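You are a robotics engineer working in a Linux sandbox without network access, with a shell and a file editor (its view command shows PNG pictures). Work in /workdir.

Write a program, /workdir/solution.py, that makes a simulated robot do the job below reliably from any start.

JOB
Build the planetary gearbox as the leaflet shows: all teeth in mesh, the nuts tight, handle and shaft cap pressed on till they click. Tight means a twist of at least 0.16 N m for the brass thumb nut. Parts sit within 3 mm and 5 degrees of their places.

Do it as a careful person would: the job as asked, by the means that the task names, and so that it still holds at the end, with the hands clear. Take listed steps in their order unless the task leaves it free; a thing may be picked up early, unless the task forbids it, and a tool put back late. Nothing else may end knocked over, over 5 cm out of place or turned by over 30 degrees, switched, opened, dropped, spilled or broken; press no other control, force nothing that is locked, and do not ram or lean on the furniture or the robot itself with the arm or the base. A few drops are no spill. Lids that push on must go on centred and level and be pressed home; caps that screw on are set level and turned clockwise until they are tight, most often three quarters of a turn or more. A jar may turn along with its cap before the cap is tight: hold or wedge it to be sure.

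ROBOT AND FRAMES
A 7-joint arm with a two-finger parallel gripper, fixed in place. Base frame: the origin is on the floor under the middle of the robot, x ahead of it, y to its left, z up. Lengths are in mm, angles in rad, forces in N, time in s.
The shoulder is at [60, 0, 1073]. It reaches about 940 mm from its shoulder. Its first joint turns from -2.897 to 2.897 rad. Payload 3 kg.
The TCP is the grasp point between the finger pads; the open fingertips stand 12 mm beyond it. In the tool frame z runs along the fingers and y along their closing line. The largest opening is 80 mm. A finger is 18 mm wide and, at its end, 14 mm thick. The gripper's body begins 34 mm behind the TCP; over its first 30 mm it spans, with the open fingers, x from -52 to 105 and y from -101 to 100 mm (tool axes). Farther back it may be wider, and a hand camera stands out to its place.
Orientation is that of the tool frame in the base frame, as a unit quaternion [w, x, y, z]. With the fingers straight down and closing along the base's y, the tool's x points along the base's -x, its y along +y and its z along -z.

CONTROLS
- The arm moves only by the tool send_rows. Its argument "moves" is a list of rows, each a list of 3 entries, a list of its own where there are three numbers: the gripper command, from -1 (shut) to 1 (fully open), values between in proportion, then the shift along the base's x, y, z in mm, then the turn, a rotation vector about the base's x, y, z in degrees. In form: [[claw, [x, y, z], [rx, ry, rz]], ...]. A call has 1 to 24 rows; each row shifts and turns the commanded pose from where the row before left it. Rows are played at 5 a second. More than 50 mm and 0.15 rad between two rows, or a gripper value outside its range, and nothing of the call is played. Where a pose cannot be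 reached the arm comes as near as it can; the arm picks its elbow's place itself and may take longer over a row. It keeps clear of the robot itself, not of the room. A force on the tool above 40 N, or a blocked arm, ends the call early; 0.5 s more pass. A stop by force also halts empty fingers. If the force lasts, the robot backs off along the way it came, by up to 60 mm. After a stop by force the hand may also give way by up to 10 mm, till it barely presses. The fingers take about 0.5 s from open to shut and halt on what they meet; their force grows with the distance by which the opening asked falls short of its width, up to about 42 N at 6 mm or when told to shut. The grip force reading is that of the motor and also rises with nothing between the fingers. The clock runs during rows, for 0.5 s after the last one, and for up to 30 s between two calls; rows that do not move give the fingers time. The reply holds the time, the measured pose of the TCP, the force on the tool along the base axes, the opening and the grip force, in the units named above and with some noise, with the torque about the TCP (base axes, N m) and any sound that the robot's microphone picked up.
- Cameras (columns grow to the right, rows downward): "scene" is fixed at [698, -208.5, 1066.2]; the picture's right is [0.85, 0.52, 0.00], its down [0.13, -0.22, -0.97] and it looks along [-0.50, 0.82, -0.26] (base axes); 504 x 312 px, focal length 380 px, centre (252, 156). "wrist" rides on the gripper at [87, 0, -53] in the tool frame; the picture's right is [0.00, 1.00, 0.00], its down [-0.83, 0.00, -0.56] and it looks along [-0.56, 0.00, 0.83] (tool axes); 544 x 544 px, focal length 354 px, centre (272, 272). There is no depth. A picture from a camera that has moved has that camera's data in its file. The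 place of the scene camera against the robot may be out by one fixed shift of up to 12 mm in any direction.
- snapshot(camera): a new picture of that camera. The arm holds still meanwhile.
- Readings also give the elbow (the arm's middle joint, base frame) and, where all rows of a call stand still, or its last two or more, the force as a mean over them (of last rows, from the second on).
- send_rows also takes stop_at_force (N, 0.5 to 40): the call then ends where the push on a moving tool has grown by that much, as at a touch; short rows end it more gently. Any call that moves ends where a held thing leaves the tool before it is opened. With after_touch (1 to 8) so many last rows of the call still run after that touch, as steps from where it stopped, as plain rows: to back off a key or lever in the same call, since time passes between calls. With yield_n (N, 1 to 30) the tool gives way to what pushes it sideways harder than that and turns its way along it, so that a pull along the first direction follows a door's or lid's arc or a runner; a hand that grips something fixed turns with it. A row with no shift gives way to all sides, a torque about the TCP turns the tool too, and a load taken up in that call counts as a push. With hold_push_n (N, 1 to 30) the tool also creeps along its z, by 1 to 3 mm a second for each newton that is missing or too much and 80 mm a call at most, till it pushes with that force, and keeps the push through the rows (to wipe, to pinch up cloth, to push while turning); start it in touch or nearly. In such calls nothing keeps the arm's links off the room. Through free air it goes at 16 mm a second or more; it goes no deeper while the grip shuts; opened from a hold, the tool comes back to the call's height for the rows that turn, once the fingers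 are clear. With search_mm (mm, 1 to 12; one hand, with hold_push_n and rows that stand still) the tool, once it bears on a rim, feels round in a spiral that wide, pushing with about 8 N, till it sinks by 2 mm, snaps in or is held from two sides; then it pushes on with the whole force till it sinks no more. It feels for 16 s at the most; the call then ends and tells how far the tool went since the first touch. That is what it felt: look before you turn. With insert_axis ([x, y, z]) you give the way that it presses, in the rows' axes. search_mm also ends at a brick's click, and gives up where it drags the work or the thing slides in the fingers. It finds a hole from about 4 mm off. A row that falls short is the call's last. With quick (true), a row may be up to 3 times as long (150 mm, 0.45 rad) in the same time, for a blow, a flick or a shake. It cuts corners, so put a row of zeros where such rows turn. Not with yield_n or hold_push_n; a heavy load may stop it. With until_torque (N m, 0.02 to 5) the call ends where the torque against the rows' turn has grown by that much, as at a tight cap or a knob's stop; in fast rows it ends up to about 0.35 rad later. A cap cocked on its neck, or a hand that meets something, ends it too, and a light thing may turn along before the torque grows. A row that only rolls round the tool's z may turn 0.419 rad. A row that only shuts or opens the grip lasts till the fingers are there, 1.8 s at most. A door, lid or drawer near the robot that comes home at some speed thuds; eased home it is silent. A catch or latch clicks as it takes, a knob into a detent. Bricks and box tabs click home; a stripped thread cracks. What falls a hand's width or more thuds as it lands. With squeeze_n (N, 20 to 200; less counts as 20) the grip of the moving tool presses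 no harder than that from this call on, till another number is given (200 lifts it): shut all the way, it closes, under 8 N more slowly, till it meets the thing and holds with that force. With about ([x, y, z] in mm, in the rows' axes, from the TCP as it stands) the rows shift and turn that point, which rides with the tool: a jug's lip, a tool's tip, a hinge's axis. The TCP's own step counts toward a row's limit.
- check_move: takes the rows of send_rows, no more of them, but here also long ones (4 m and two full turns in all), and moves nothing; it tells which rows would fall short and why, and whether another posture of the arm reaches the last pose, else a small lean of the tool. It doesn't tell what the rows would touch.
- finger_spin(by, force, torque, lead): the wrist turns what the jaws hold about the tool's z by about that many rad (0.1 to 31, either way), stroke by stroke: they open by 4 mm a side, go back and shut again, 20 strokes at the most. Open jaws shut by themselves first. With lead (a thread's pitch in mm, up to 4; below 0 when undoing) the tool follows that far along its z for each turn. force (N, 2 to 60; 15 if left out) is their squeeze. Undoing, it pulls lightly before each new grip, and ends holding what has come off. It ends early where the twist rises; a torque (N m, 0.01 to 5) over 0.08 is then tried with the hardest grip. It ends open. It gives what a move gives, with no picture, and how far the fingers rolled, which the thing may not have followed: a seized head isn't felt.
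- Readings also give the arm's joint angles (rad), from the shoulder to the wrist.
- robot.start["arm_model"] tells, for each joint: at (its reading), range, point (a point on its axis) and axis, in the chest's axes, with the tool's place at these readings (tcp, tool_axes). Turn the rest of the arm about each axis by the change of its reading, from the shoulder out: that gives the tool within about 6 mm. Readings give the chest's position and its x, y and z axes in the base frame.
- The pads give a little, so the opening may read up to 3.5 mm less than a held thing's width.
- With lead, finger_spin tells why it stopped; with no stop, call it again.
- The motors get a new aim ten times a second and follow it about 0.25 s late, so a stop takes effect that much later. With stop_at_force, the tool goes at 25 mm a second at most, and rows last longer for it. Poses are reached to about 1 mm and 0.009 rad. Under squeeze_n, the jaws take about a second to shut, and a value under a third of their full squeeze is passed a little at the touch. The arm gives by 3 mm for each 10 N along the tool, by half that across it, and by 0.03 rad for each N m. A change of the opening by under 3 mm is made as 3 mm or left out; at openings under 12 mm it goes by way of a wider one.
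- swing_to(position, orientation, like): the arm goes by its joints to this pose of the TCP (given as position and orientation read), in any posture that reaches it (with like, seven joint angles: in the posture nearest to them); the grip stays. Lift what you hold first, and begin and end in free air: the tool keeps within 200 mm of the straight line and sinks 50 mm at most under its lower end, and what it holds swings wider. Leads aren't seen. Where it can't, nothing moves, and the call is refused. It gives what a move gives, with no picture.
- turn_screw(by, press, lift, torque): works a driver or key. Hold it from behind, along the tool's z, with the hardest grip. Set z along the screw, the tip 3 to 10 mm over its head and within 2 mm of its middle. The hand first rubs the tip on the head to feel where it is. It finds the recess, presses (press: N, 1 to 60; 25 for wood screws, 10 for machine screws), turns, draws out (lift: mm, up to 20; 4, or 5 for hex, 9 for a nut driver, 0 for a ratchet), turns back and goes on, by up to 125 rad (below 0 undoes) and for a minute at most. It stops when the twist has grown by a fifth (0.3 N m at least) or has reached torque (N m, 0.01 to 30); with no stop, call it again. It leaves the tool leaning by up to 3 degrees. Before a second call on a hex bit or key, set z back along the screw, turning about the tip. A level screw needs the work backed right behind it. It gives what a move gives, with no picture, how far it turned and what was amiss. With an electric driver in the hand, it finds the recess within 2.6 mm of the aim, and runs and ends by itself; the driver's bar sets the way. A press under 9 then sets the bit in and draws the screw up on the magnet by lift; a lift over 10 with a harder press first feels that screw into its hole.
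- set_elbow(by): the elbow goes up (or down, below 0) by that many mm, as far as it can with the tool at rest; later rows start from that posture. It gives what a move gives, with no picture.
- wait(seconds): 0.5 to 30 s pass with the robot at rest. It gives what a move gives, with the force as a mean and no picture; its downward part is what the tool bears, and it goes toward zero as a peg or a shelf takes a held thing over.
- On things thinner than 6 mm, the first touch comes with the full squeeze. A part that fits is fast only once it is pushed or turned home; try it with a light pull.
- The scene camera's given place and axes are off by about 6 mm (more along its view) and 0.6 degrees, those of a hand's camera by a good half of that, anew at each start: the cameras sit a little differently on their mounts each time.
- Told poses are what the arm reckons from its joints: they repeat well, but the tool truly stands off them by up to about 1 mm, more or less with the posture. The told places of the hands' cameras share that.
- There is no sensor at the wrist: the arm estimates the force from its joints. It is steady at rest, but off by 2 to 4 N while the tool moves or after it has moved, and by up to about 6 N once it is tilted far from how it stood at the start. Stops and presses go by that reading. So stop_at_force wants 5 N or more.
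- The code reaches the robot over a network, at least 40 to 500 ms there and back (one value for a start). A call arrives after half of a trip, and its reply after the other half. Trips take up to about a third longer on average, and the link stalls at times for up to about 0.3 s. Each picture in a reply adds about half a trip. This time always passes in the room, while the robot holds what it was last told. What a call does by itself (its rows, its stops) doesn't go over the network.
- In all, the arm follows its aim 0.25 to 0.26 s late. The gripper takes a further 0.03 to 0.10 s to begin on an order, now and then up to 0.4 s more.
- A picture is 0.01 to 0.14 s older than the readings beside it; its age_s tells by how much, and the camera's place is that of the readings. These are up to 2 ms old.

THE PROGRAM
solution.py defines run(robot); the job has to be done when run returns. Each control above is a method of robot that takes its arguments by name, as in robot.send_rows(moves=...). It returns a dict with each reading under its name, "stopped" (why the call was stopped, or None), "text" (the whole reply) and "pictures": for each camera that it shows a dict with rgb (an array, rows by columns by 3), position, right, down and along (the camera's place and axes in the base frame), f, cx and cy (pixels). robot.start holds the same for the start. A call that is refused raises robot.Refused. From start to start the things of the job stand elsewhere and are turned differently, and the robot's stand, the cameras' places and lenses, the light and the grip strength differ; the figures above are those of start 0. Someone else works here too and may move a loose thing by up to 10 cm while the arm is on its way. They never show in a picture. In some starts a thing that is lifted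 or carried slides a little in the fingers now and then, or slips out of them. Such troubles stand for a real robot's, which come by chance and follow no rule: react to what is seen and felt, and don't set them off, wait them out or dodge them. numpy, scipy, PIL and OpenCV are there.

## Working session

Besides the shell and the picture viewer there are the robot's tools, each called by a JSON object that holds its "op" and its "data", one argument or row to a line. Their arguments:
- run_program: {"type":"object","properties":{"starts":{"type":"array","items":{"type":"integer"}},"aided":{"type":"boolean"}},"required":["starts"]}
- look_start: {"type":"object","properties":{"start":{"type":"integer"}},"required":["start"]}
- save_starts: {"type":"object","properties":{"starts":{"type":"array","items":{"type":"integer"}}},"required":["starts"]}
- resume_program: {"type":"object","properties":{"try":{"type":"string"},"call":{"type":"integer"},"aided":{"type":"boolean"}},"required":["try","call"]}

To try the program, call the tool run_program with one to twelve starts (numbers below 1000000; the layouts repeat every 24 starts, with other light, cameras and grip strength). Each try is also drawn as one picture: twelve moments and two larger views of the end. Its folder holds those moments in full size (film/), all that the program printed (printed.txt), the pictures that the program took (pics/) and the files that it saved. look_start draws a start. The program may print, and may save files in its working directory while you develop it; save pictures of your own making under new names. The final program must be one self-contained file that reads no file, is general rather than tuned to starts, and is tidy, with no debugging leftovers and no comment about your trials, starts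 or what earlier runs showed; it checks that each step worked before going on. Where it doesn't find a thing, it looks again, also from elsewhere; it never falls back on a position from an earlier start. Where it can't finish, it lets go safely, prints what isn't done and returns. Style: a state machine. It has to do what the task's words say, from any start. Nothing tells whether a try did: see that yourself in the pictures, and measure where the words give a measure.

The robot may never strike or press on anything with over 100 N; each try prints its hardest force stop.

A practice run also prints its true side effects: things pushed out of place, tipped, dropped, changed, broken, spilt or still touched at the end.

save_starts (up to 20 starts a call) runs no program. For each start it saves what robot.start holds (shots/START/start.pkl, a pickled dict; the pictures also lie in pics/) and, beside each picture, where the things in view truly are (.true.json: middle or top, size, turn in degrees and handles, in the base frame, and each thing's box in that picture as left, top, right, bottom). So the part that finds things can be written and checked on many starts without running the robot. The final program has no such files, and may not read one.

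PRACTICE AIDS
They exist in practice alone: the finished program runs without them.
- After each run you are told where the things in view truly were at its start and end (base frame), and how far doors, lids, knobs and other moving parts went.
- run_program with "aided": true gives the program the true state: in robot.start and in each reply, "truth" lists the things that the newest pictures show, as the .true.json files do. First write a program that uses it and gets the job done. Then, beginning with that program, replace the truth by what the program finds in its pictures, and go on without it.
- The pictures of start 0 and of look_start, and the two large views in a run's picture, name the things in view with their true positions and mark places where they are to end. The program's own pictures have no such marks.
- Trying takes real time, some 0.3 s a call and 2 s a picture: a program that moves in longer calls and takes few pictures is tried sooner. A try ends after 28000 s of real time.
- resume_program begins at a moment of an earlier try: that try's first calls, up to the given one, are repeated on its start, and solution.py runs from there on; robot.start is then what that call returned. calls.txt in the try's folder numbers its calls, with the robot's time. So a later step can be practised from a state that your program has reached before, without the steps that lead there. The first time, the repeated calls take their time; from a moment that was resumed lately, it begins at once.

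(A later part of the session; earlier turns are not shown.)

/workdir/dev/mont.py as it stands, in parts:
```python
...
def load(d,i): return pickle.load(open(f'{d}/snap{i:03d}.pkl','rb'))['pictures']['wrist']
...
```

View /workdir/pics/a.png

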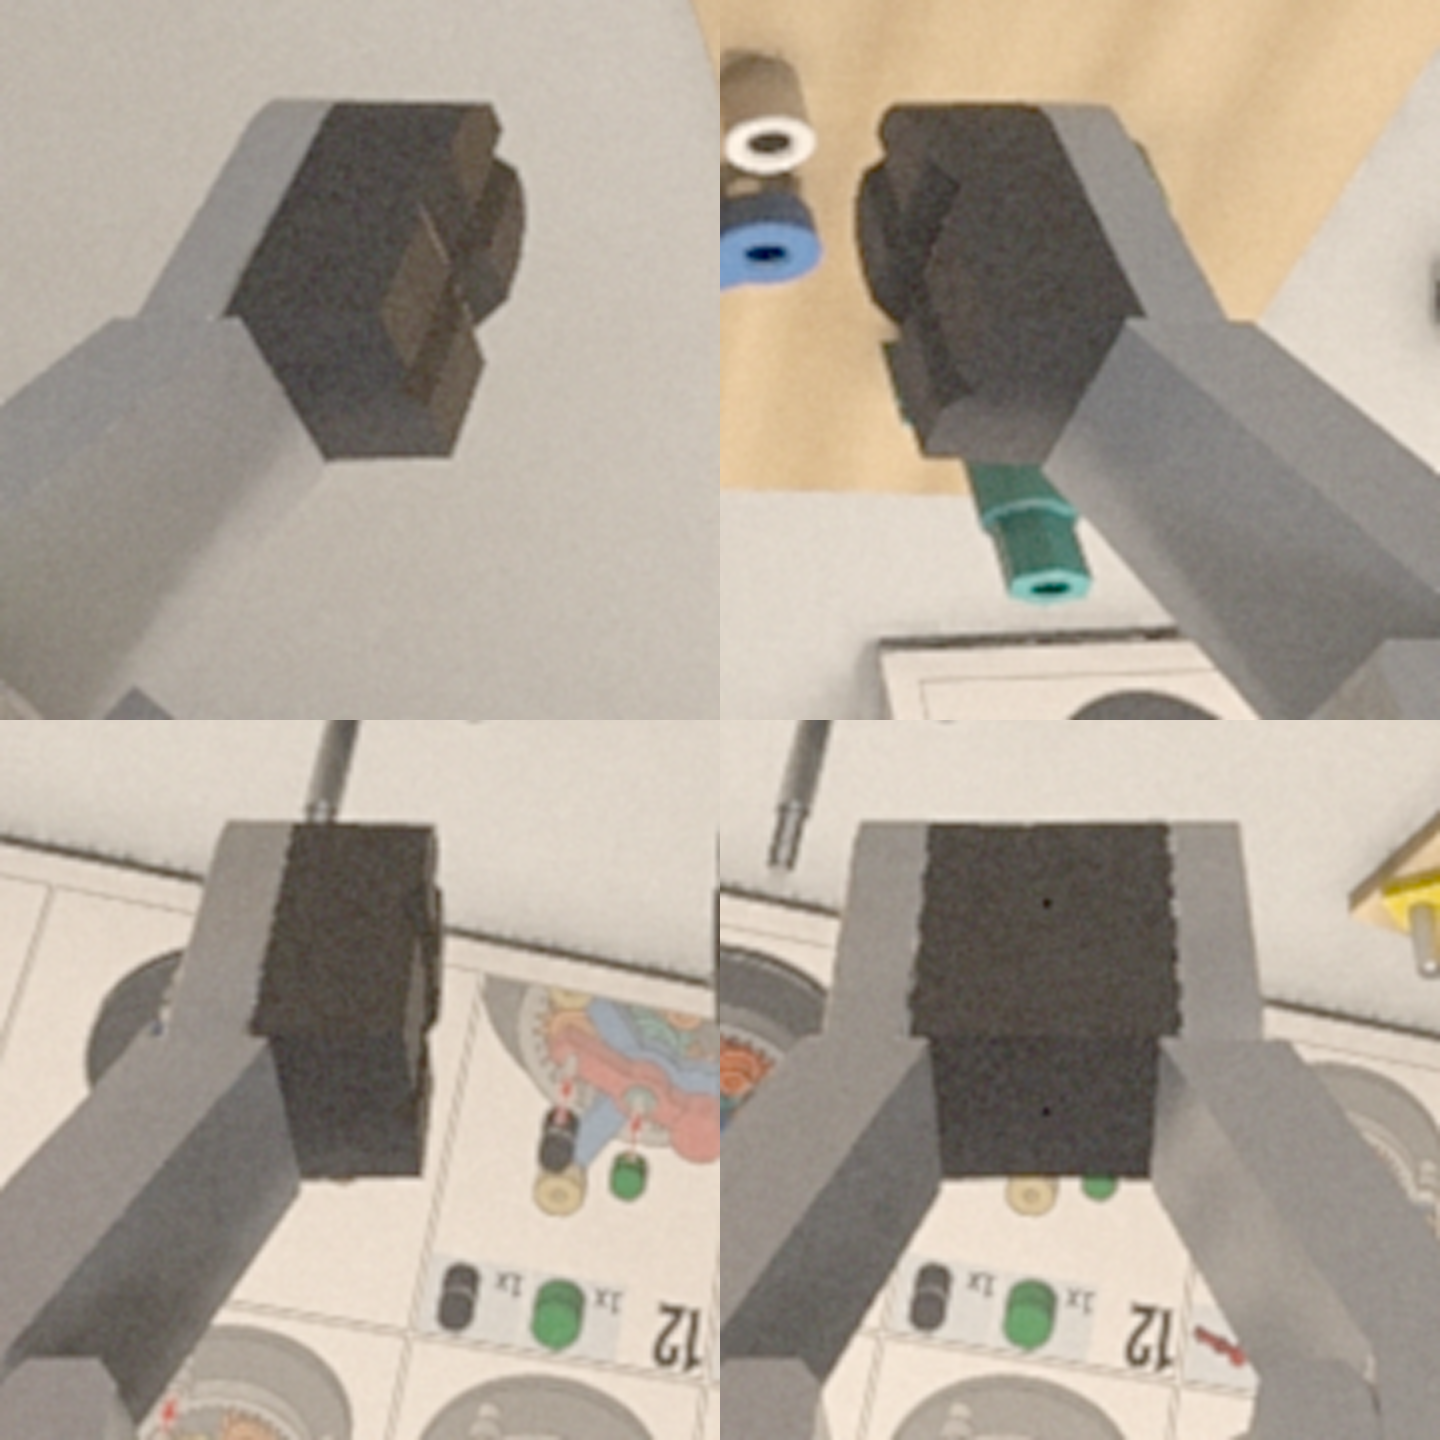

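```bash
cd /workdir; cat > dev/m1_geometry.py <<'EOF'
import itertools

import cv2
import numpy as np
from scipy import ndimage
from scipy.spatial.transform import Rotation

# ----------------------------------------------------------------------------------------------
# Geometry. Poses are 4 x 4 matrices, lengths are in mm and angles in degrees.
# ----------------------------------------------------------------------------------------------

UP = np.array([0.0, 0.0, 1.0])


def unit(v):
    v = np.asarray(v, float)
    return v / np.maximum(np.linalg.norm(v, axis=-1, keepdims=True), 1e-12)


def shift(*xyz):
    pose = np.eye(4)
    pose[:3, 3] = xyz[0] if len(xyz) == 1 else xyz
    return pose


def turn(axis, angle):
    pose = np.eye(4)
    axis = np.eye(3)["xyz".index(axis)] if isinstance(axis, str) else unit(axis)
    pose[:3, :3] = Rotation.from_rotvec(axis * angle, degrees=True).as_matrix()
    return pose


def nudge(step):
    """The pose that a shift and a rotation vector (six numbers) make."""
    pose = shift(step[:3])
    pose[:3, :3] = Rotation.from_rotvec(step[3:6], degrees=True).as_matrix()
    return pose


def difference(pose, start):
    """The shift and the rotation vector, in the outer frame, that lead from start to pose."""
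    rotation = Rotation.from_matrix(pose[:3, :3] @ start[:3, :3].T).as_rotvec(degrees=True)
    return np.r_[pose[:3, 3] - start[:3, 3], rotation]


def moved(pose, step):
    """The inverse of difference: the pose after a shift and a turn about its own origin."""
    result = nudge(np.r_[0, 0, 0, step[3:6]]) @ pose
    result[:3, 3] = pose[:3, 3] + step[:3]
    return result


def inverse(pose):
    result = np.eye(4)
    result[:3, :3] = pose[:3, :3].T
    result[:3, 3] = -pose[:3, :3].T @ pose[:3, 3]
    return result


def apply(pose, points):
    return np.asarray(points, float) @ pose[:3, :3].T + pose[:3, 3]


def polar(radius, angle, z=0.0):
    return np.array([radius * np.cos(np.radians(angle)), radius * np.sin(np.radians(angle)), z])


def bearing_of(vector):
    return float(np.degrees(np.arctan2(vector[1], vector[0])))


def yaw_of(pose):
    return bearing_of(pose[:3, 0])


def tilt_of(pose):
    return float(np.degrees(np.arccos(np.clip(pose[2, 2], -1, 1))))


def wrap(angle, period=360.0):
    return (angle + period / 2) % period - period / 2


def apart(a, b):
    """The level distance between two poses or points."""
    a, b = (np.asarray(v)[:2, 3] if np.ndim(v) == 2 else np.asarray(v)[:2] for v in (a, b))
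    return float(np.linalg.norm(a - b))


def level(pose):
    """The same pose with its z axis set upright."""
    return moved(pose, np.r_[0, 0, 0, swing(pose[:3, 2], UP)])


def swing(a, b):
    """The shortest rotation vector that takes direction a to direction b."""
    normal = np.cross(a, b)
    return unit(normal) * np.degrees(np.arctan2(np.linalg.norm(normal), np.dot(a, b)))
EOF
cat > dev/m2_shape.py <<'EOF'


# ----------------------------------------------------------------------------------------------
# Shapes. Every part is a stack of upright prisms, some of them holes.
# ----------------------------------------------------------------------------------------------

def circle(diameter, centre=(0, 0), corners=None):
    corners = corners or int(np.clip(diameter * 3, 48, 240))
    angles = np.arange(corners) * 2 * np.pi / corners
    return np.c_[np.cos(angles), np.sin(angles)] * diameter / 2 + np.asarray(centre)[:2]


def rotated(outline, angle):
    return np.asarray(outline, float) @ turn("z", angle)[:2, :2].T


def box(x0, x1, y0, y1):
    return np.array([[x0, y0], [x1, y0], [x1, y1], [x0, y1]], float)


def toothed(count, flank, phase=0.0):
    """A gear's outline from one flank of a tooth, given as rising (radius, half width) pairs."""
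    tooth = [(r, -w) for r, w in flank] + [(r, w) for r, w in flank[::-1]]
    return np.vstack([rotated(tooth, phase + 360.0 * k / count) for k in range(count)])


class Shape:
    """A rigid body: a map of its columns for solid tests and samples of its edges and faces."""

    CELL = 0.2

    def __init__(self, solids, holes=(), spacing=1.0):
        self.prisms = [(o, z0, z1, 1) for o, z0, z1 in solids] + [(o, z0, z1, -1) for o, z0, z1 in holes]
        corners = np.vstack([prism[0] for prism in self.prisms])
        self.origin = corners.min(0) - 1
        self._map_columns(np.ceil((corners.max(0) + 1 - self.origin) / self.CELL).astype(int))
        self.bottom, self.top = min(s[1] for s in solids), max(s[2] for s in solids)
        self.radius = float(np.linalg.norm(corners, axis=1).max())
        self.middle = np.array([0, 0, (self.bottom + self.top) / 2])
        self.reach = float(np.hypot(self.radius, (self.top - self.bottom) / 2))
        self._sample(spacing)

    def _map_columns(self, size):
        self.low = np.full(size[::-1], np.inf, np.float32)
        self.high = -self.low
        for outline, z0, z1, sign in self.prisms:
            mask = np.zeros(self.low.shape, np.uint8)
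            cv2.fillPoly(mask, [np.round((outline - self.origin) / self.CELL * 16).astype(np.int32)], 1, shift=4)
            mask = mask > 0
            if sign > 0:
                self.low[mask] = np.minimum(self.low[mask], z0)
                self.high[mask] = np.maximum(self.high[mask], z1)
            else:
                from_below, from_above = mask & (self.low >= z0), mask & (self.high <= z1)
                self.low[from_below] = z1
                self.high[from_above] = z0

    def contains(self, points):
        cell = np.round((points[..., :2] - self.origin) / self.CELL).astype(int)
        column = np.clip(cell[..., 0], 0, self.low.shape[1] - 1)
        row = np.clip(cell[..., 1], 0, self.low.shape[0] - 1)
        return (points[..., 2] > self.low[row, column]) & (points[..., 2] < self.high[row, column])

    def _sample(self, spacing):
        edges, faces = [], []
        for index, (outline, z0, z1, sign) in enumerate(self.prisms):
            start = np.c_[outline, np.zeros(len(outline))]
            side = np.roll(start, -1, 0) - start
            length = np.linalg.norm(side, axis=1)
            normal = sign * np.cross(unit(side), UP)
            ends = np.cumsum(length)
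            along = (np.arange(int(ends[-1] / spacing)) + 0.5) * ends[-1] / int(ends[-1] / spacing)
            k = np.searchsorted(ends, along)
            rim = start[k] + unit(side)[k] * (along - ends[k] + length[k])[:, None]
            for z, facing in ((z0, -sign), (z1, sign)) if sign > 0 else ((z0, -1), (z1, 1)):
                edges.append((rim + z * UP, unit(side)[k], normal[k], np.tile(facing * UP, (len(k), 1)), index))
            before = np.roll(normal, 1, 0)
            convex = sign * np.cross(before, normal)[:, 2] > -0.1
            for z in np.arange(z0 + spacing / 2, z1, spacing):
                edges.append((start[convex] + z * UP, np.tile(UP, (convex.sum(), 1)), before[convex], normal[convex], index))
            for z in np.arange(z0 + spacing, z1 - spacing / 2, 2 * spacing):
                faces.append((rim[::2] + z * UP, normal[k][::2]))
        point, tangent, first, second = (np.vstack([e[i] for e in edges]) for i in range(4))
        prism = np.concatenate([np.full(len(e[0]), e[4]) for e in edges])
        sharp = np.sum(first * second, 1) < 0.8
        real = self.contains(point - 0.35 * (first + second)) & ~self.contains(point + 0.35 * (first + second))
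        for a, b in ((first, second), (second, first)):
            real &= ~(sharp & self.contains(point + 0.45 * a - 0.35 * b))
        self.point, self.tangent, self.first, self.second, self.sharp, self.prism = (
            values[real] for values in (point, tangent, first, second, sharp, prism))
        stride = int(1.5 * spacing / self.CELL)
        rows, columns = np.nonzero((self.high > self.low)[::stride, ::stride])
        xy = np.c_[columns, rows] * stride * self.CELL + self.origin
        for heights, facing in ((self.high, UP), (self.low, -UP)):
            faces.append((np.c_[xy, heights[rows * stride, columns * stride]], np.tile(facing, (len(xy), 1))))
        skin, outward = (np.vstack([f[i] for f in faces]) for i in range(2))
        bare = self.contains(skin - 0.35 * outward) & ~self.contains(skin + 0.35 * outward)
        self.skin, self.outward = skin[bare], outward[bare]

    def hides(self, points, eye):
        """Tells for each point whether the body stands between it and the eye (all in its frame)."""
        ray = unit(eye - points)
        nearest = np.sum((self.middle - points) * ray, 1)
        half = self.reach ** 2 - np.sum((self.middle - points) ** 2, 1) + nearest ** 2
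        near = np.nonzero((half > 0) & (nearest + np.sqrt(np.abs(half)) > 0))[0]
        hidden = np.zeros(len(points), bool)
        if len(near):
            enter = np.maximum(nearest[near] - np.sqrt(half[near]), 0)
            leave = nearest[near] + np.sqrt(half[near])
            steps = np.linspace(0, 1, int(np.clip(2 * self.reach, 40, 110))) ** 1.5
            depth = enter[:, None] + (leave - enter)[:, None] * steps
            hidden[near] = self.contains(points[near, None] + ray[near, None] * depth[..., None]).any(1)
        return hidden
EOF
cat > dev/m4_vision.py <<'EOF'


# ----------------------------------------------------------------------------------------------
# Vision: pictures of the hand camera, and poses fitted to the edges in them.
# ----------------------------------------------------------------------------------------------

NOMINAL_MOUNT = shift(86.7, 0, -53.4) @ turn("y", -34.2) @ turn("z", 90)


class Camera:
    """Where the hand camera truly sits on the tool."""

    def __init__(self):
        self.mount = NOMINAL_MOUNT.copy()


class View:
    """One picture of the hand camera, with the tool's pose and opening at that time."""

    def __init__(self, picture, camera, gap):
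        self.rgb = np.asarray(picture["rgb"], np.float32)
        self.camera, self.gap = camera, gap
        self.focal = picture["f"]
        self.centre = np.array([picture["cx"], picture["cy"]]) - 0.5
        told = shift(picture["position"])
        told[:3, :3] = Rotation.from_matrix(np.c_[picture["right"], picture["down"], picture["along"]]).as_matrix()
        self.tool = told @ inverse(NOMINAL_MOUNT)

    @property
    def eye(self):
        return self.tool @ self.camera.mount

    def pixels(self, local):
        """Projects points that are given in the camera's frame."""
        return self.centre + self.focal * local[..., :2] / np.maximum(local[..., 2:], 1.0)

    def project(self, points):
        return self.pixels(apply(inverse(self.eye), points))

    def on_plane(self, pixels, height):
        """Where the rays through the pixels meet a level plane."""
        flat = (np.asarray(pixels, float) - self.centre) / self.focal
        ray = np.concatenate([flat, np.ones(flat.shape[:-1] + (1,))], -1) @ self.eye[:3, :3].T
        return self.eye[:3, 3] + ray * ((height - self.eye[2, 3]) / np.minimum(ray[..., 2:], -1e-3))

    def inside(self, pixels, margin=3):
        return np.all((pixels > margin) & (pixels < np.array(self.rgb.shape[1::-1]) - 1 - margin), -1)

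    def read(self, pixels, image=None):
        """Interpolates the picture, or an image of the same size, at any array of pixels."""
        image = self.rgb if image is None else image
        flat = np.asarray(pixels, np.float32).reshape(-1, 2)
        count = len(flat)
        flat = np.vstack([flat, np.zeros((1024 - count % 1024, 2), np.float32)]).reshape(-1, 1024, 2)
        values = cv2.remap(image, flat, None, cv2.INTER_LINEAR, borderMode=cv2.BORDER_REPLICATE)
        return values.reshape((-1,) + image.shape[2:])[:count].reshape(np.shape(pixels)[:-1] + image.shape[2:])

    def fingers(self):
        return [(FINGER, self.tool @ place) for place in finger_places(self.gap)]

    def sees(self, points, bodies):
        """Tells which points (base frame) are in the picture and not hidden by any of the bodies."""
        local = apply(inverse(self.eye), points)
        seen = self.inside(self.pixels(local)) & (local[:, 2] > 20)
        for shape, pose in bodies:
            back = inverse(pose)
            seen[seen] = ~shape.hides(apply(back, points[seen]), apply(back, self.eye[:3, 3]))
        return seen


class Outline:
    """The visible edges of a shape in one view, and the steps in the picture that lie near them."""

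    STEP = 0.5

    def __init__(self, view, shape, pose, others=(), reach=5.0, most=500, fingers=True):
        self.view = view
        eye = apply(inverse(pose), view.eye[:3, 3])
        sight = unit(eye - shape.point)
        first, second = np.sum(shape.first * sight, 1), np.sum(shape.second * sight, 1)
        contour = first * second <= 0
        active = np.nonzero(contour | (shape.sharp & (first > 0.15) & (second > 0.15)))[0]
        active = active[view.inside(view.project(apply(pose, shape.point[active])))]
        active = active[::1 + len(active) // (3 * most)]
        outside = shape.point[active] + 0.45 * unit(shape.first[active] + shape.second[active])
        bodies = [(shape, pose)] + list(others) + (view.fingers() if fingers else [])
        active = active[view.sees(apply(pose, outside), bodies)]
        self.index = active = active[::1 + len(active) // most]
        self.point, self.contour = shape.point[active], contour[active]
        self.start = view.project(apply(pose, self.point))
        run = view.project(apply(pose, self.point + 0.1 * shape.tangent[active])) - self.start
        self.normal = unit(run)[:, ::-1] * [1, -1]
        self.reach = reach
        self._find_steps(unit(run))

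    def _find_steps(self, along):
        offsets = np.arange(-self.reach - 3, self.reach + 3.01, self.STEP)
        line = self.start[:, None] + self.normal[:, None] * offsets[:, None]
        profile = sum(self.view.read(line + along[:, None] * side) for side in (-1.2, 0, 1.2)) / 3
        slope = ndimage.gaussian_filter1d(profile, 0.8 / self.STEP, axis=1, order=1, mode="nearest") / self.STEP
        middle = np.abs(offsets) < 3.1
        scale = 0.5 * (profile[:, middle].mean(1) + profile[:, middle].mean((1, 2))[:, None]) + 25
        strength = np.linalg.norm(slope / scale[:, None], axis=2)
        left, here, right = strength[:, :-2], strength[:, 1:-1], strength[:, 2:]
        peak = (here > left) & (here >= right) & (np.abs(offsets[1:-1]) <= self.reach)
        exact = offsets[1:-1] + self.STEP * 0.5 * (left - right) / np.minimum(left - 2 * here + right, -1e-9)
        best = np.argsort(-here * peak, 1)[:, :5]
        self.offset = np.take_along_axis(exact * peak, best, 1)
        self.strength = np.take_along_axis(here * peak, best, 1)

    def travel(self, pose, eye=None):
        """How far each edge sample has moved along its normal at another pose."""
        eye = self.view.eye if eye is None else eye
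        return np.sum((self.view.pixels(apply(inverse(eye) @ pose, self.point)) - self.start) * self.normal, 1)

    def match(self, travel, spread):
        """Picks a step for each sample. Gives the distances to them and how far each is trusted."""
        miss = self.offset - travel[:, None]
        merit = self.strength ** 2 / (self.strength ** 2 + 0.07 ** 2) * np.exp(-0.5 * (miss / spread) ** 2)
        pick = np.argmax(merit * self.strength ** 0.5, 1)[:, None]
        return np.take_along_axis(miss, pick, 1)[:, 0], np.take_along_axis(merit, pick, 1)[:, 0]


def adjust(outlines, travels, sigma, spreads, value=None):
    """Robust least squares over a vector whose prior is zero; travels(value) moves the outlines."""
    sigma = np.asarray(sigma, float)
    value = np.zeros(len(sigma)) if value is None else value.copy()
    now = np.concatenate(travels(value))
    slopes = np.array([(np.concatenate(travels(value + 0.01 * e)) - now) / 0.01 for e in np.eye(len(sigma))]).T
    for spread in spreads:
        matches = [outline.match(travel, spread) for outline, travel in zip(outlines, travels(value))]
        miss, trust = (np.concatenate([m[i] for m in matches]) for i in range(2))
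        normal = (slopes.T * trust) @ slopes + np.diag(sigma ** -2.0)
        value += np.linalg.solve(normal, slopes.T @ (trust * miss) - value / sigma ** 2)
    return value, np.linalg.inv(normal)
EOF
cat > dev/m3_parts.py <<'EOF'
FINGER = Shape([(box(-9.3, 9.3, -0.3, 14), -6.5, 12.3)] + [(box(-10.5,10.5,7.5+k*2.2,16+k*2.0),-6.5-3*(k+1),-6.5-3*k) for k in range(9)], spacing=2)
def finger_places(gap):
    return [turn("z", side) @ shift(0, gap / 2, 0) for side in (0, 180)]
EOF
cat > dev/core.py <<'EOF'
import glob,os
for _f in sorted(glob.glob('/workdir/dev/m[0-9]*_*.py')):
    exec(compile(open(_f).read(),_f,'exec'))
import pickle,sys
np.set_printoptions(precision=3,suppress=True,linewidth=170)
def mont(ims,n,name='/workdir/pics/a.png'):
    ims=list(ims)
    while len(ims)%n: ims.append(np.zeros_like(ims[0]))
    cv2.imwrite(name,np.vstack([np.hstack(ims[i:i+n]) for i in range(0,len(ims),n)])[:,:,::-1])
def draw(view,pts,size=500,half=None,centre=None,gamma=0.7,cols=None,flip=True):
    pts=np.asarray(pts)
    if centre is None: centre=(pts.min(0)+pts.max(0))/2
    if half is None: half=(pts.max(0)-pts.min(0)).max()/2+10
    s=size/(2*half); M=np.array([[s,0,size/2-s*centre[0]],[0,s,size/2-s*centre[1]]])
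    im=cv2.warpAffine((255*(view.rgb/255)**gamma).astype(np.uint8),M,(size,size),flags=cv2.INTER_CUBIC)
    for i,p in enumerate(pts):
        q=M@[p[0],p[1],1]; cv2.circle(im,(int(q[0]*16),int(q[1]*16)),14,(0,255,0) if cols is None else cols[i],-1,cv2.LINE_AA,4)
    return im[::-1,::-1].copy() if flip else im
EOF
cat > dev/t1.py <<'EOF'
exec(open('/workdir/dev/core.py').read())
cam=Camera()
def V(i,gap=80): return View(pickle.load(open(f'/workdir/runs/003_start0/snap{i:03d}.pkl','rb'))['pictures']['wrist'],cam,gap)
for i in (61,62,63,64): print(difference(V(i).tool,V(61).tool))
print(NOMINAL_MOUNT)
def foot(p):
    D,h,R,d1,h1,d2,h2,d3,h3,d4,h4=p
    s=[(circle(D),0,h),(circle(d4),h,h4)]
    for k in range(3):
        c=polar(R,120*k); s+=[(circle(d1,c),h,h1),(circle(d2,c),h1,h2),(circle(d3,c),h2,h3)]
    return s
p0=np.array([176,8,76,16,20,8,56,6,68,8,86.])
S=Shape(foot(p0),spacing=1.5)
T=shift(340,583,740)@turn('z',43)
ims=[]
for i in (3,10,13):
    v=V(i); o=Outline(v,S,T,most=1500); ims.append(draw(v,o.start,size=544))
mont(ims,3)
EOF
python3 dev/t1.py
```

```text
[0. 0. 0. 0. 0. 0.]
[ 0.001  0.001  0.102  0.002  0.    -0.001]
[0.  0.1 0.1 0.  0.  0. ]
[ 0.     0.103  0.006  0.004  0.    -0.   ]
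[[  0.     -0.827  -0.562  86.7  ]
 [  1.      0.      0.      0.   ]
 [  0.     -0.562   0.827 -53.4  ]
 [  0.      0.      0.      1.   ]]
```

View /workdir/pics/a.png

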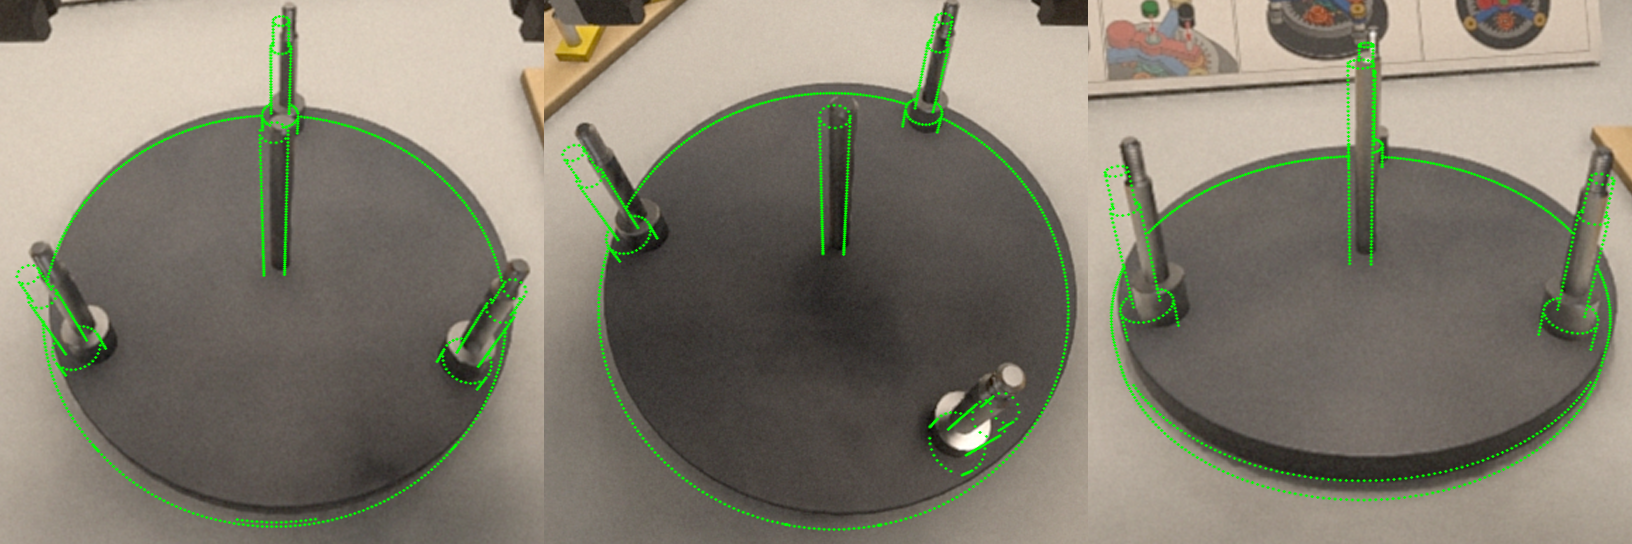

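```bash
cd /workdir; cat > dev/shapefit.py <<'EOF'
exec(open('/workdir/dev/core.py').read())
def snapview(d,i,cam,gap=80): return View(pickle.load(open(f'/workdir/runs/{d}/snap{i:03d}.pkl','rb'))['pictures']['wrist'],cam,gap)
def closest(poly,pts):
    a=poly; b=np.roll(poly,-1,0); ab=b-a
    t=np.clip(((pts[:,None]-a)*ab).sum(2)/np.maximum((ab*ab).sum(1),1e-12),0,1)
    q=a+t[...,None]*ab; k=np.argmin(((q-pts[:,None])**2).sum(2),1)
    return k,t[np.arange(len(pts)),k]
def shapefit(fn,p0,sp,views,T,sT,smount=None,spacing=1.0,sched=((8,4),(5,2),(3,1),(2.5,.7),(2.5,.7)),sview=None,lens=False,others=()):
    p=np.array(p0,float); n=len(p); cam=views[0].camera; k1=0
    for reach,spread in sched:
        so,ho=fn(p); S=Shape(so,ho,spacing=spacing); pr=list(so)+list(ho)
        outs=[Outline(v,S,T,others,reach=reach,most=1200) for v in views]
        # derivative of the sample points by the shape's numbers
        D=np.zeros((n,)+S.point.shape); 
        KT={i:closest(pr[i][0],S.point[S.prism==i,:2]) for i in range(len(pr))}
        for j in range(n):
            q=p.copy(); q[j]+=1e-4; s2,h2=fn(q); pr2=list(s2)+list(h2)
            for i,(a,b) in enumerate(zip(pr,pr2)):
                m=S.prism==i; k,t=KT[i]
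                if len(a[0])!=len(b[0]): raise Exception('corner count')
                dv=(b[0]-a[0])/1e-4
                D[j][m,:2]=dv[k]*(1-t[:,None])+np.roll(dv,-1,0)[k]*t[:,None]
                w=(S.point[m,2]-a[1])/(a[2]-a[1]); D[j][m,2]=((b[1]-a[1])*(1-w)+(b[2]-a[2])*w)/1e-4
        base=[o.point.copy() for o in outs]; f0=views[0].focal
        nv=len(views)
        def travels(x):
            Tn=moved(T,x[n:n+6]); M=cam.mount@nudge(x[n+6:n+12]); r=[]
            for iv,(o,b) in enumerate(zip(outs,base)):
                o.point=b+np.tensordot(x[:n],D[:,o.index],1)
                o.view.focal=f0+x[n+12]
                tool=o.view.tool if sview is None else moved(o.view.tool,np.r_[x[n+14+3*iv:n+17+3*iv],0,0,0])
                t=o.travel(Tn,tool@M)
                rr=(o.start-o.view.centre); t=t+np.sum(rr*o.normal,1)*(rr**2).sum(1)/f0**2*0.01*(x[n+13]+k1)
                r.append(t)
            return r
        sig=np.r_[sp,sT,smount if smount is not None else [1e-4]*6,[3,3] if lens else [1e-4,1e-4],[] if sview is None else [sview]*(3*nv)]
        x,C=adjust(outs,travels,sig,[spread*1.5,spread*1.2,spread,spread,spread])
        tr=travels(x); ms=[o.match(t,spread) for o,t in zip(outs,tr)]
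        p=p+x[:n]; T=moved(T,x[n:n+6]); cam.mount=cam.mount@nudge(x[n+6:n+12]); k1+=x[n+13]
    miss=np.concatenate([m[0] for m in ms]); tr=np.concatenate([m[1] for m in ms])
    print('p',p.round(2)); print('sd',np.sqrt(np.diag(C))[:n].round(2)); print('T',T[:3,3],yaw_of(T),tilt_of(T),'mount',difference(cam.mount,NOMINAL_MOUNT),'f',views[0].focal,'k1',k1,'rms',np.sqrt((miss**2*tr).sum()/tr.sum()),'trust',tr.mean())
    if sview is not None: print(x[n+14:].reshape(-1,3).round(2).T)
    so,ho=fn(p); S=Shape(so,ho,spacing=spacing)
    return p,T,S
def show(v,S,T,size=500,**k):
    o=Outline(v,S,T,most=1000,reach=3); m,t=o.match(0*o.start[:,0],0.8)
    return draw(v,o.start,size=size,cols=[(0,255,0) if a>0.25 else (255,0,255) for a in t],**k)
EOF
cat > dev/t1.py <<'EOF'
exec(open('/workdir/dev/shapefit.py').read())
cam=Camera()
views=[snapview('003_start0',i,cam) for i in range(1,19)]
def foot(p):
    D,h,R,d1,h1,d2,h2,d3,h3,d4,h4=p
    s=[(circle(D,corners=240),0,h),(circle(d4,corners=48),h,h4)]
    for k in range(3):
        c=polar(R,120*k); s+=[(circle(d1,c,48),h,h1),(circle(d2,c,48),h1,h2),(circle(d3,c,48),h2,h3)]
    return s,[]
p0=np.array([176,8,75,16,24,8,62,6,75,8,86.])
T=shift(340,583,740)@turn('z',43)
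p,T,S=shapefit(foot,p0,[1e-3]*11,views,T,[2,2,2,.01,.01,1],[3,3,3,.5,.5,.5],spacing=1.5,sched=((14,8),(10,5),(6,3)))
p,T,S=shapefit(foot,p,[1e-3]+[2]*10,views,T,[2,2,2,.2,.2,1],[3,3,3,.5,.5,.5],spacing=1.5)
p,T,S=shapefit(foot,p,[1e-3]+[2]*10,views,T,[2,2,2,.2,.2,1],[3,3,3,.5,.5,.5],spacing=1.5,sview=0.1,lens=True,sched=((3,1),(2.5,.7)))
pickle.dump((cam.mount,T),open('dev/cal0.pkl','wb'))
mont([show(views[i-1],S,T,800) for i in (10,13)],2)
EOF
time python3 dev/t1.py
```

```text
p [176.01   8.01  74.99  16.    24.     8.    62.     6.    75.     8.    86.  ]
sd [0. 0. 0. 0. 0. 0. 0. 0. 0. 0. 0.]
T [339.961 583.416 742.761] 42.74030770084175 0.07912259808531917 mount [ 4.25   1.419  1.305 -0.126 -0.268 -0.381] f 354.00000345110044 k1 4.507028821573444e-06 rms 1.0720911669436235 trust 0.8436929204964903
p [176.01   9.65  74.25  15.66  23.67   7.45  58.56   5.74  70.46   7.47  85.43]
sd [0.   0.07 0.01 0.03 0.08 0.02 0.09 0.03 0.09 0.03 0.12]
T [339.944 583.396 741.862] 42.72651781778975 0.16403745887710205 mount [ 3.743  1.506  0.934 -0.111 -0.183 -0.357] f 354.0000008213176 k1 2.4236052679632557e-06 rms 0.3611971869247198 trust 0.7586062008344585
p [176.01  10.34  74.32  15.69  24.17   7.46  59.03   5.73  70.9    7.49  85.61]
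sd [0.   0.07 0.02 0.03 0.08 0.02 0.09 0.03 0.09 0.03 0.12]
T [339.971 583.397 741.502] 42.674766582762466 0.10735625859987767 mount [ 3.772  1.724  1.465 -0.09  -0.281 -0.294] f 352.5547790387869 k1 0.14605141679220274 rms 0.3070693318936427 trust 0.7970981600400023
[[-0.08  0.1   0.04 -0.01 -0.06  0.1   0.09 -0.08 -0.07  0.04  0.14  0.01  0.2   0.21 -0.16 -0.19 -0.05 -0.26]
 [ 0.02  0.05  0.19 -0.04 -0.04 -0.05  0.    0.12  0.02  0.17 -0.2  -0.03 -0.01 -0.18 -0.01  0.02  0.03 -0.05]
 [ 0.11 -0.    0.18  0.05  0.01 -0.24 -0.22 -0.18 -0.1   0.17 -0.04  0.01  0.26  0.03  0.09 -0.22  0.11 -0.01]]
real	0m5.276s
user	0m6.608s
sys	0m0.181s
```

View /workdir/pics/a.png

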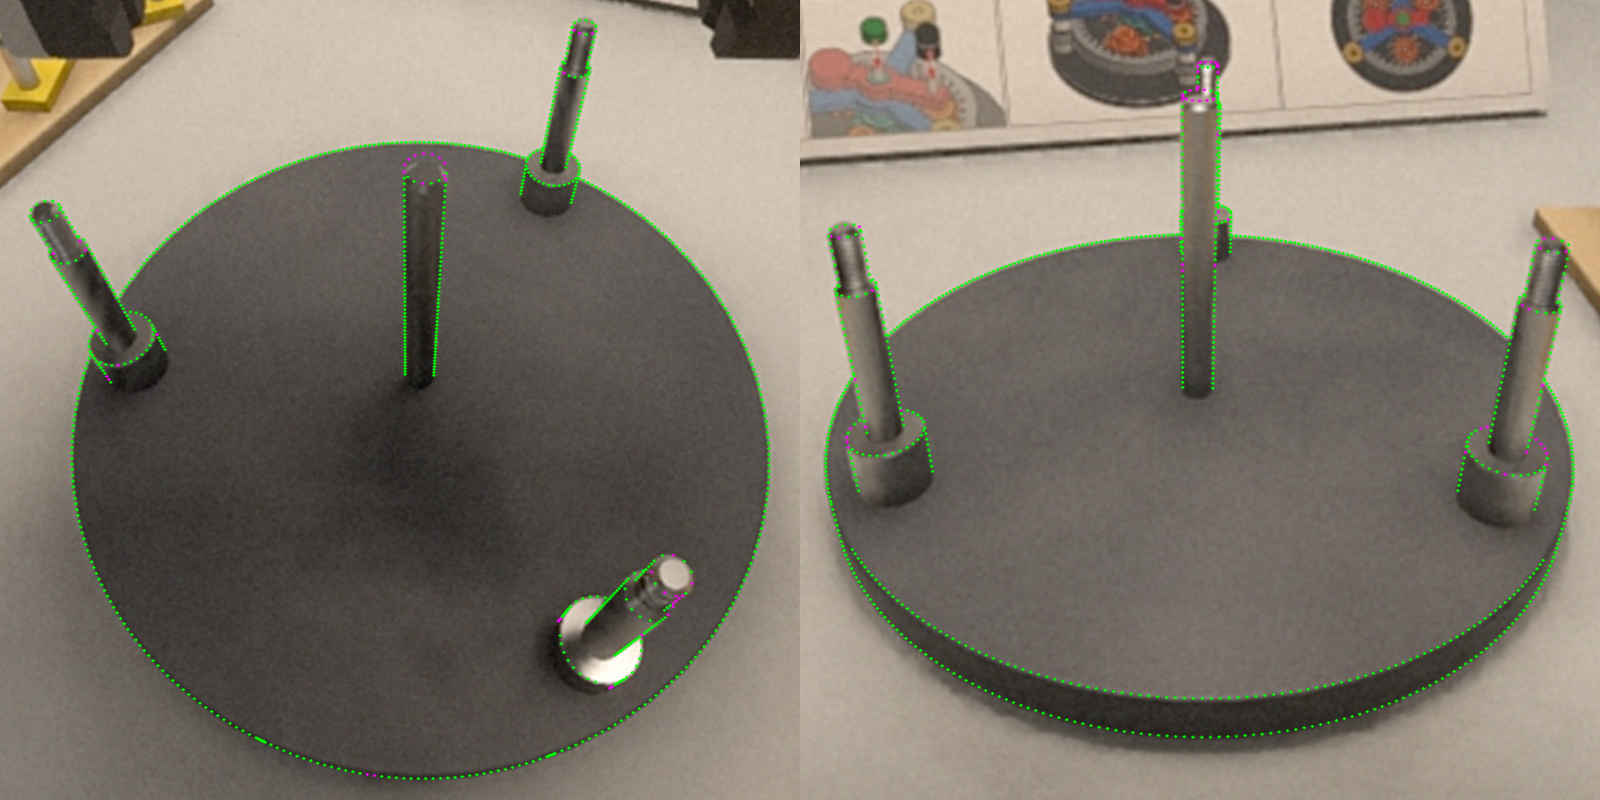

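```bash
cd /workdir; python3 - <<'EOF'
s=open('dev/m4_vision.py').read()
s=s.replace('''        self.camera, self.gap = camera, gap
''','''        self.light = 255 * (self.rgb / 255) ** GAMMA
        self.camera, self.gap = camera, gap
''')
s=s.replace('''self.view.read(line + along[:, None] * side) for''','''self.view.read(line + along[:, None] * side, self.view.light) for''')
s=s.replace('''[:, None]) + 25
        strength = np.linalg.norm(slope / scale[:, None], axis=2)''','''[:, None]) + 255*(25/255)**GAMMA*GAMMA
        strength = np.linalg.norm(slope / scale[:, None], axis=2)/GAMMA''')
s=s.replace('NOMINAL_MOUNT = shift','GAMMA = 2.2\nNOMINAL_MOUNT = shift',1)
open('dev/m4_vision.py','w').write(s)
EOF
cat > dev/t1.py <<'EOF'
exec(open('/workdir/dev/shapefit.py').read())
def foot(p):
    D,h,R,d1,h1,d2,h2,d3,h3,d4,h4=p
    s=[(circle(D,corners=240),0,h),(circle(d4,corners=48),h,h4)]
    for k in range(3):
        c=polar(R,120*k); s+=[(circle(d1,c,48),h,h1),(circle(d2,c,48),h1,h2),(circle(d3,c,48),h2,h3)]
    return s,[]
for GAMMA in (1,1.6,2.2):
    cam=Camera(); cam.mount,T=pickle.load(open('dev/cal0.pkl','rb'))
    views=[snapview('003_start0',i,cam) for i in range(1,19)]
    p=np.array([176,12,74.3,16,25.6,8,60.5,6,72.4,8,87.]); T[2,3]=740
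    p,T,S=shapefit(foot,p,[1]+[2]*10,views,T,[2,2,2,.2,.2,1],[3,3,3,.5,.5,.5],spacing=1.5,sched=((3,1),(2.5,.7),(2.5,.7),(2.5,.7)))
EOF
time python3 dev/t1.py
```

```text
p [175.46  10.12  74.1   15.63  23.96   7.44  58.76   5.73  70.58   7.45  84.9 ]
sd [0.05 0.08 0.02 0.03 0.08 0.02 0.09 0.03 0.09 0.03 0.12]
T [339.921 583.394 741.543] 42.70093369632985 0.15730794967168715 mount [ 3.659  1.566  1.482 -0.103 -0.242 -0.334] f 353.9999985486218 k1 6.385083200159206e-07 rms 0.3632425450707725 trust 0.7622119233431394
p [175.53  10.32  74.1   15.59  24.18   7.55  58.94   5.83  70.77   7.55  85.55]
sd [0.05 0.08 0.02 0.03 0.08 0.02 0.09 0.03 0.09 0.03 0.12]
T [339.921 583.394 741.449] 42.70190510987611 0.15027995842929398 mount [ 3.666  1.564  1.424 -0.102 -0.24  -0.336] f 353.9999986202228 k1 6.326950808061731e-07 rms 0.3558930572713124 trust 0.7581591814029137
p [175.61  10.48  74.11  15.56  24.36   7.64  59.08   5.9   70.91   7.63  85.78]
sd [0.05 0.08 0.02 0.03 0.08 0.02 0.09 0.03 0.09 0.03 0.12]
T [339.921 583.394 741.367] 42.70334302428895 0.14676457066101806 mount [ 3.662  1.567  1.356 -0.1   -0.234 -0.338] f 353.99999870401217 k1 6.510979985242894e-07 rms 0.354225088182439 trust 0.751390197851196
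real	0m4.679s
user	0m6.060s
sys	0m0.256s
```

```bash
cd /workdir; python3 - <<'EOF'
s=open('dev/m4_vision.py').read()
a=s.index('class Outline:'); b=s.index('    def _find_steps')
s=s[:a]+'''class Outline:
    """Samples of a body's edges in one view, and the steps in the picture that lie near them."""

    STEP = 0.5

    def __init__(self, view, pose, point, tangent, reach):
        self.view, self.point, self.reach = view, point, reach
        self.start = view.project(apply(pose, point))
        along = unit(view.project(apply(pose, point + 0.1 * tangent)) - self.start)
        self.normal = along[:, ::-1] * [1, -1]
        self._find_steps(along)

    @classmethod
    def of(cls, view, shape, pose, others=(), reach=5.0, most=500):
        """The outline made of those edges of a shape that the view shows."""
        sight = unit(apply(inverse(pose), view.eye[:3, 3]) - shape.point)
        first, second = np.sum(shape.first * sight, 1), np.sum(shape.second * sight, 1)
        contour = first * second <= 0
        index = np.nonzero(contour | (shape.sharp & (first > 0.15) & (second > 0.15)))[0]
        index = index[view.inside(view.project(apply(pose, shape.point[index])))]
        index = index[::1 + len(index) // (3 * most)]
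        outside = shape.point[index] + 0.45 * unit(shape.first[index] + shape.second[index])
        index = index[view.sees(apply(pose, outside), [(shape, pose), *others, *view.fingers()])]
        index = index[::1 + len(index) // most]
        outline = cls(view, pose, shape.point[index], shape.tangent[index], reach)
        outline.index, outline.contour = index, contour[index]
        return outline

'''+s[b:]
open('dev/m4_vision.py','w').write(s)
s=open('dev/shapefit.py').read().replace('Outline(v,','Outline.of(v,')
open('dev/shapefit.py','w').write(s)
EOF
cat > dev/t2.py <<'EOF'
exec(open('/workdir/dev/shapefit.py').read())
cam=Camera(); cam.mount=moved(NOMINAL_MOUNT,np.array([ 3.662,1.567,1.356,-0.1,-0.234,-0.338]))
views=[snapview('003_start0',i,cam,g) for i,g in ((59,80),(46,80),(45,80),(61,60),(62,40),(63,20),(64,0),(1,80),(7,80),(8,80))]
def lines(p):
    w,zt,zb,y1,y1b,y2,y2b,ws,y3=p
    L=[((w,1.5,zt),(w,11.5,zt)),((-w,1.5,zb),(-w,6.5,zb)),((w,y1,zt-1.5),(w,y1b,zb+1.5)),((w,y2,zt-1.5),(w,y2b,zb+1.5))]
    P=[];Tn=[]
    for a,b in L:
        a,b=np.array(a,float),np.array(b,float); t=np.linspace(0,1,16)[:,None]; P.append(a+(b-a)*t); Tn.append(np.tile(unit(b-a),(16,1)))
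    return np.vstack(P),np.vstack(Tn)
def both(p,gap):
    P,Tn=lines(p); P=P+[0,gap/2,0]
    return np.vstack([P,P*[1,-1,1]]),np.vstack([Tn,Tn*[1,-1,1]])
p=np.array([8.75,11,-7.5,8.6,8.6,13.5,14,10,30.])
for reach,spread in ((10,5),(6,3),(3,1),(3,.7),(3,.7)):
    outs=[Outline(v,v.tool,*both(p,v.gap),reach) for v in views]
    def travels(x):
        r=[]
        for o in outs:
            o.point=both(p+x[:9],o.view.gap)[0]; r.append(o.travel(o.view.tool,o.view.tool@moved(cam.mount,x[9:])))
        return r
    x,C=adjust(outs,travels,[1]*9+[.3,.3,1e-3,.05,1e-3,.05],[spread]*5); p=p+x[:9]; cam.mount=moved(cam.mount,x[9:])
    print(p,difference(cam.mount,NOMINAL_MOUNT))
for o,t in zip(outs,travels(0*x)):
    m,tr=o.match(t,.7); print(o.view.gap,((m*tr).reshape(8,16).sum(1)/(tr.reshape(8,16).sum(1)+.01)).round(2),tr.reshape(8,16).mean(1).round(1))
mont([draw(o.view,o.start[:64],400,gamma=.5,flip=False) for o in outs[:4]],4)
EOF
time python3 dev/t2.py
```

```text
[10.207  8.668 -4.936  8.677  8.651 13.33  13.586 10.    30.   ] [ 3.322  1.522  1.356 -0.125 -0.234 -0.302]
[10.282  8.599 -4.834  8.624  8.73  13.356 13.453 10.    30.   ] [ 3.307  1.574  1.356 -0.114 -0.234 -0.277]
[ 9.16   9.554 -5.263  9.342  9.455 14.112 14.236 10.    30.   ] [ 3.445  1.636  1.356 -0.101 -0.234 -0.266]
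[ 9.092  9.606 -5.298  9.387  9.493 14.15  14.288 10.    30.   ] [ 3.454  1.666  1.356 -0.098 -0.234 -0.253]
[ 9.098  9.601 -5.297  9.384  9.489 14.146 14.283 10.    30.   ] [ 3.454  1.682  1.356 -0.094 -0.234 -0.247]
80 [ 0.11 -0.12  0.03 -0.05  0.03 -0.11  0.06 -0.02] [1.  0.7 1.  0.7 0.9 0.9 1.  0.9]
80 [ 0.04 -0.03  0.07 -0.05  0.05 -0.05 -0.16 -0.1 ] [0.6 0.9 1.  0.8 0.8 0.6 0.9 0.4]
80 [ 0.08  0.    0.05 -0.21  0.05 -0.1   0.13 -0.04] [0.9 0.9 1.  0.9 0.9 0.9 0.9 0.8]
60 [ 0.07 -0.06  0.03 -0.12  0.07 -0.14 -0.02 -0.33] [1.  0.9 1.  0.9 1.  0.9 0.9 0.7]
40 [ 0.05 -0.    0.14  0.01  0.07 -0.02  0.18 -0.06] [0.9 0.8 0.9 0.9 1.  0.3 0.9 0.9]
20 [ 0.12 -0.04  0.12 -0.15  0.14  0.01  0.21 -0.2 ] [1.  0.9 0.9 0.7 0.9 0.8 0.9 0.7]
0 [ 0.09 -0.13 -0.02 -0.27  0.05  0.09 -0.09  0.31] [1.  0.8 0.  0.  1.  0.9 0.  0.1]
80 [ 0.06  0.01  0.07 -0.18  0.05 -0.17  0.13 -0.01] [0.9 0.9 1.  0.9 0.6 0.9 0.9 0.9]
80 [ 0.07 -0.01  0.1  -0.12  0.11  0.1   0.09 -0.13] [0.7 0.6 1.  0.4 0.8 0.7 0.9 0.7]
80 [ 0.05 -0.05  0.09  0.07  0.11  0.04  0.11 -0.06] [0.6 0.7 1.  0.5 0.9 0.7 0.9 0.8]
real	0m0.565s
user	0m0.696s
sys	0m0.072s
```

View /workdir/pics/a.png

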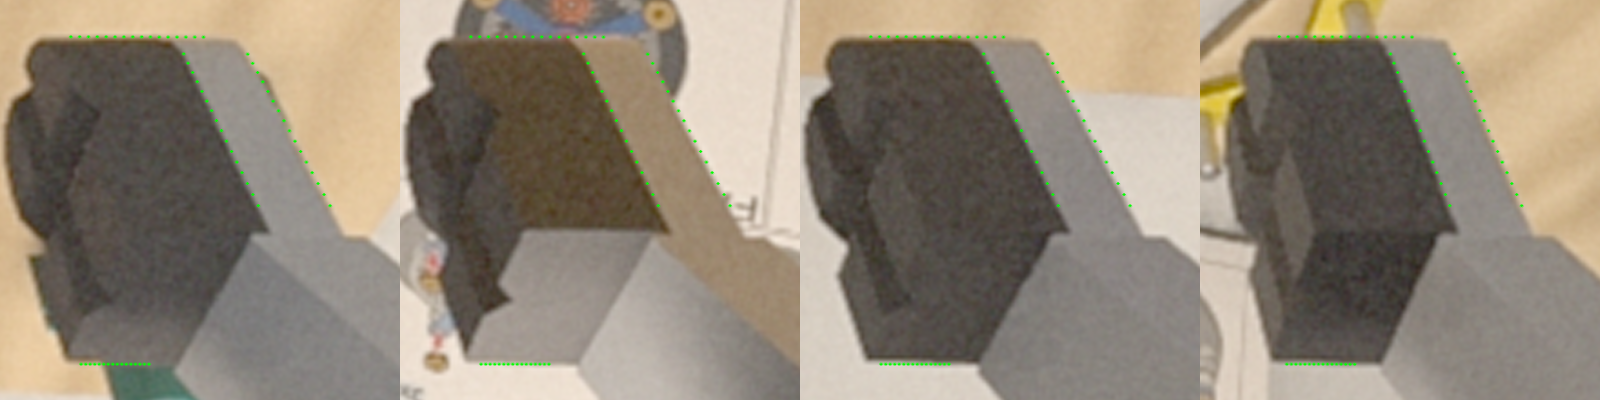

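```bash
cd /workdir; python3 - <<'EOF'
s=open('dev/m2_shape.py').read()
s=s.replace('''    def __init__(self, solids, holes=(), spacing=1.0):
''','''    def __init__(self, solids, holes=(), marks=(), spacing=1.0):
''')
s=s.replace('''        self._sample(spacing)
''','''        self._sample(spacing)
        for outline, z, facing in marks:
            self._paint(np.c_[outline, np.full(len(outline), z)], facing)
''')
s=s.replace('''    def hides(self''','''    def _paint(self, line, facing):
        """Adds a line where the colour changes on a level face."""
        normal = np.tile(facing * UP, (len(line), 1))
        self.point = np.vstack([self.point, line])
        self.tangent = np.vstack([self.tangent, unit(np.roll(line, -1, 0) - np.roll(line, 1, 0))])
        self.first, self.second = np.vstack([self.first, normal]), np.vstack([self.second, normal])
        self.sharp = np.r_[self.sharp, np.ones(len(line), bool)]
        self.prism = np.r_[self.prism, np.full(len(line), -1)]

    def hides(self''')
open('dev/m2_shape.py','w').write(s)
EOF
cat > dev/t3.py <<'EOF'
exec(open('/workdir/dev/shapefit.py').read())
cam=Camera(); cam.mount=moved(NOMINAL_MOUNT,np.array([3.5,1.65,3.3,-0.1,-0.234,-0.28]))
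def Vs(*ii): return [snapview('003_start0',i,cam) for i in ii]
def ortho(v,c,half,yaw=0,size=400):
    g=(np.arange(size)-size/2+.5)*2*half/size; X,Y=np.meshgrid(g,-g)
    P=apply(shift(c)@turn('z',yaw),np.stack([X,Y,0*X],-1)); im=v.read(v.project(P))
    im=(255*(im/im.max())**.7).astype(np.uint8).copy()
    st=5 if half<40 else 10
    for k in range(-int(half//st),int(half//st)+1):
        for l in range(-int(half//st),int(half//st)+1):
            cv2.circle(im,(int(size/2+k*st*size/2/half),int(size/2+l*st*size/2/half)),1 if k*l else 2,(255,255,255) if k*l else (0,255,0),-1)
    return im
if __name__=='__main__':
    mont([ortho(Vs(29)[0],(23,661,762),25,8,520),ortho(Vs(41)[0],(497,483,762),25,-101,520),ortho(Vs(24)[0],(249,755,754),60,-18,520),
      ortho(Vs(36)[0],(111,844,762),100,-43,520),ortho(Vs(45)[0],(581,397,762),110,-45,520),ortho(Vs(53)[0],(509,287,756),55,-45,520)],3)
EOF
python3 dev/t3.py
```

```text
(no output)
```

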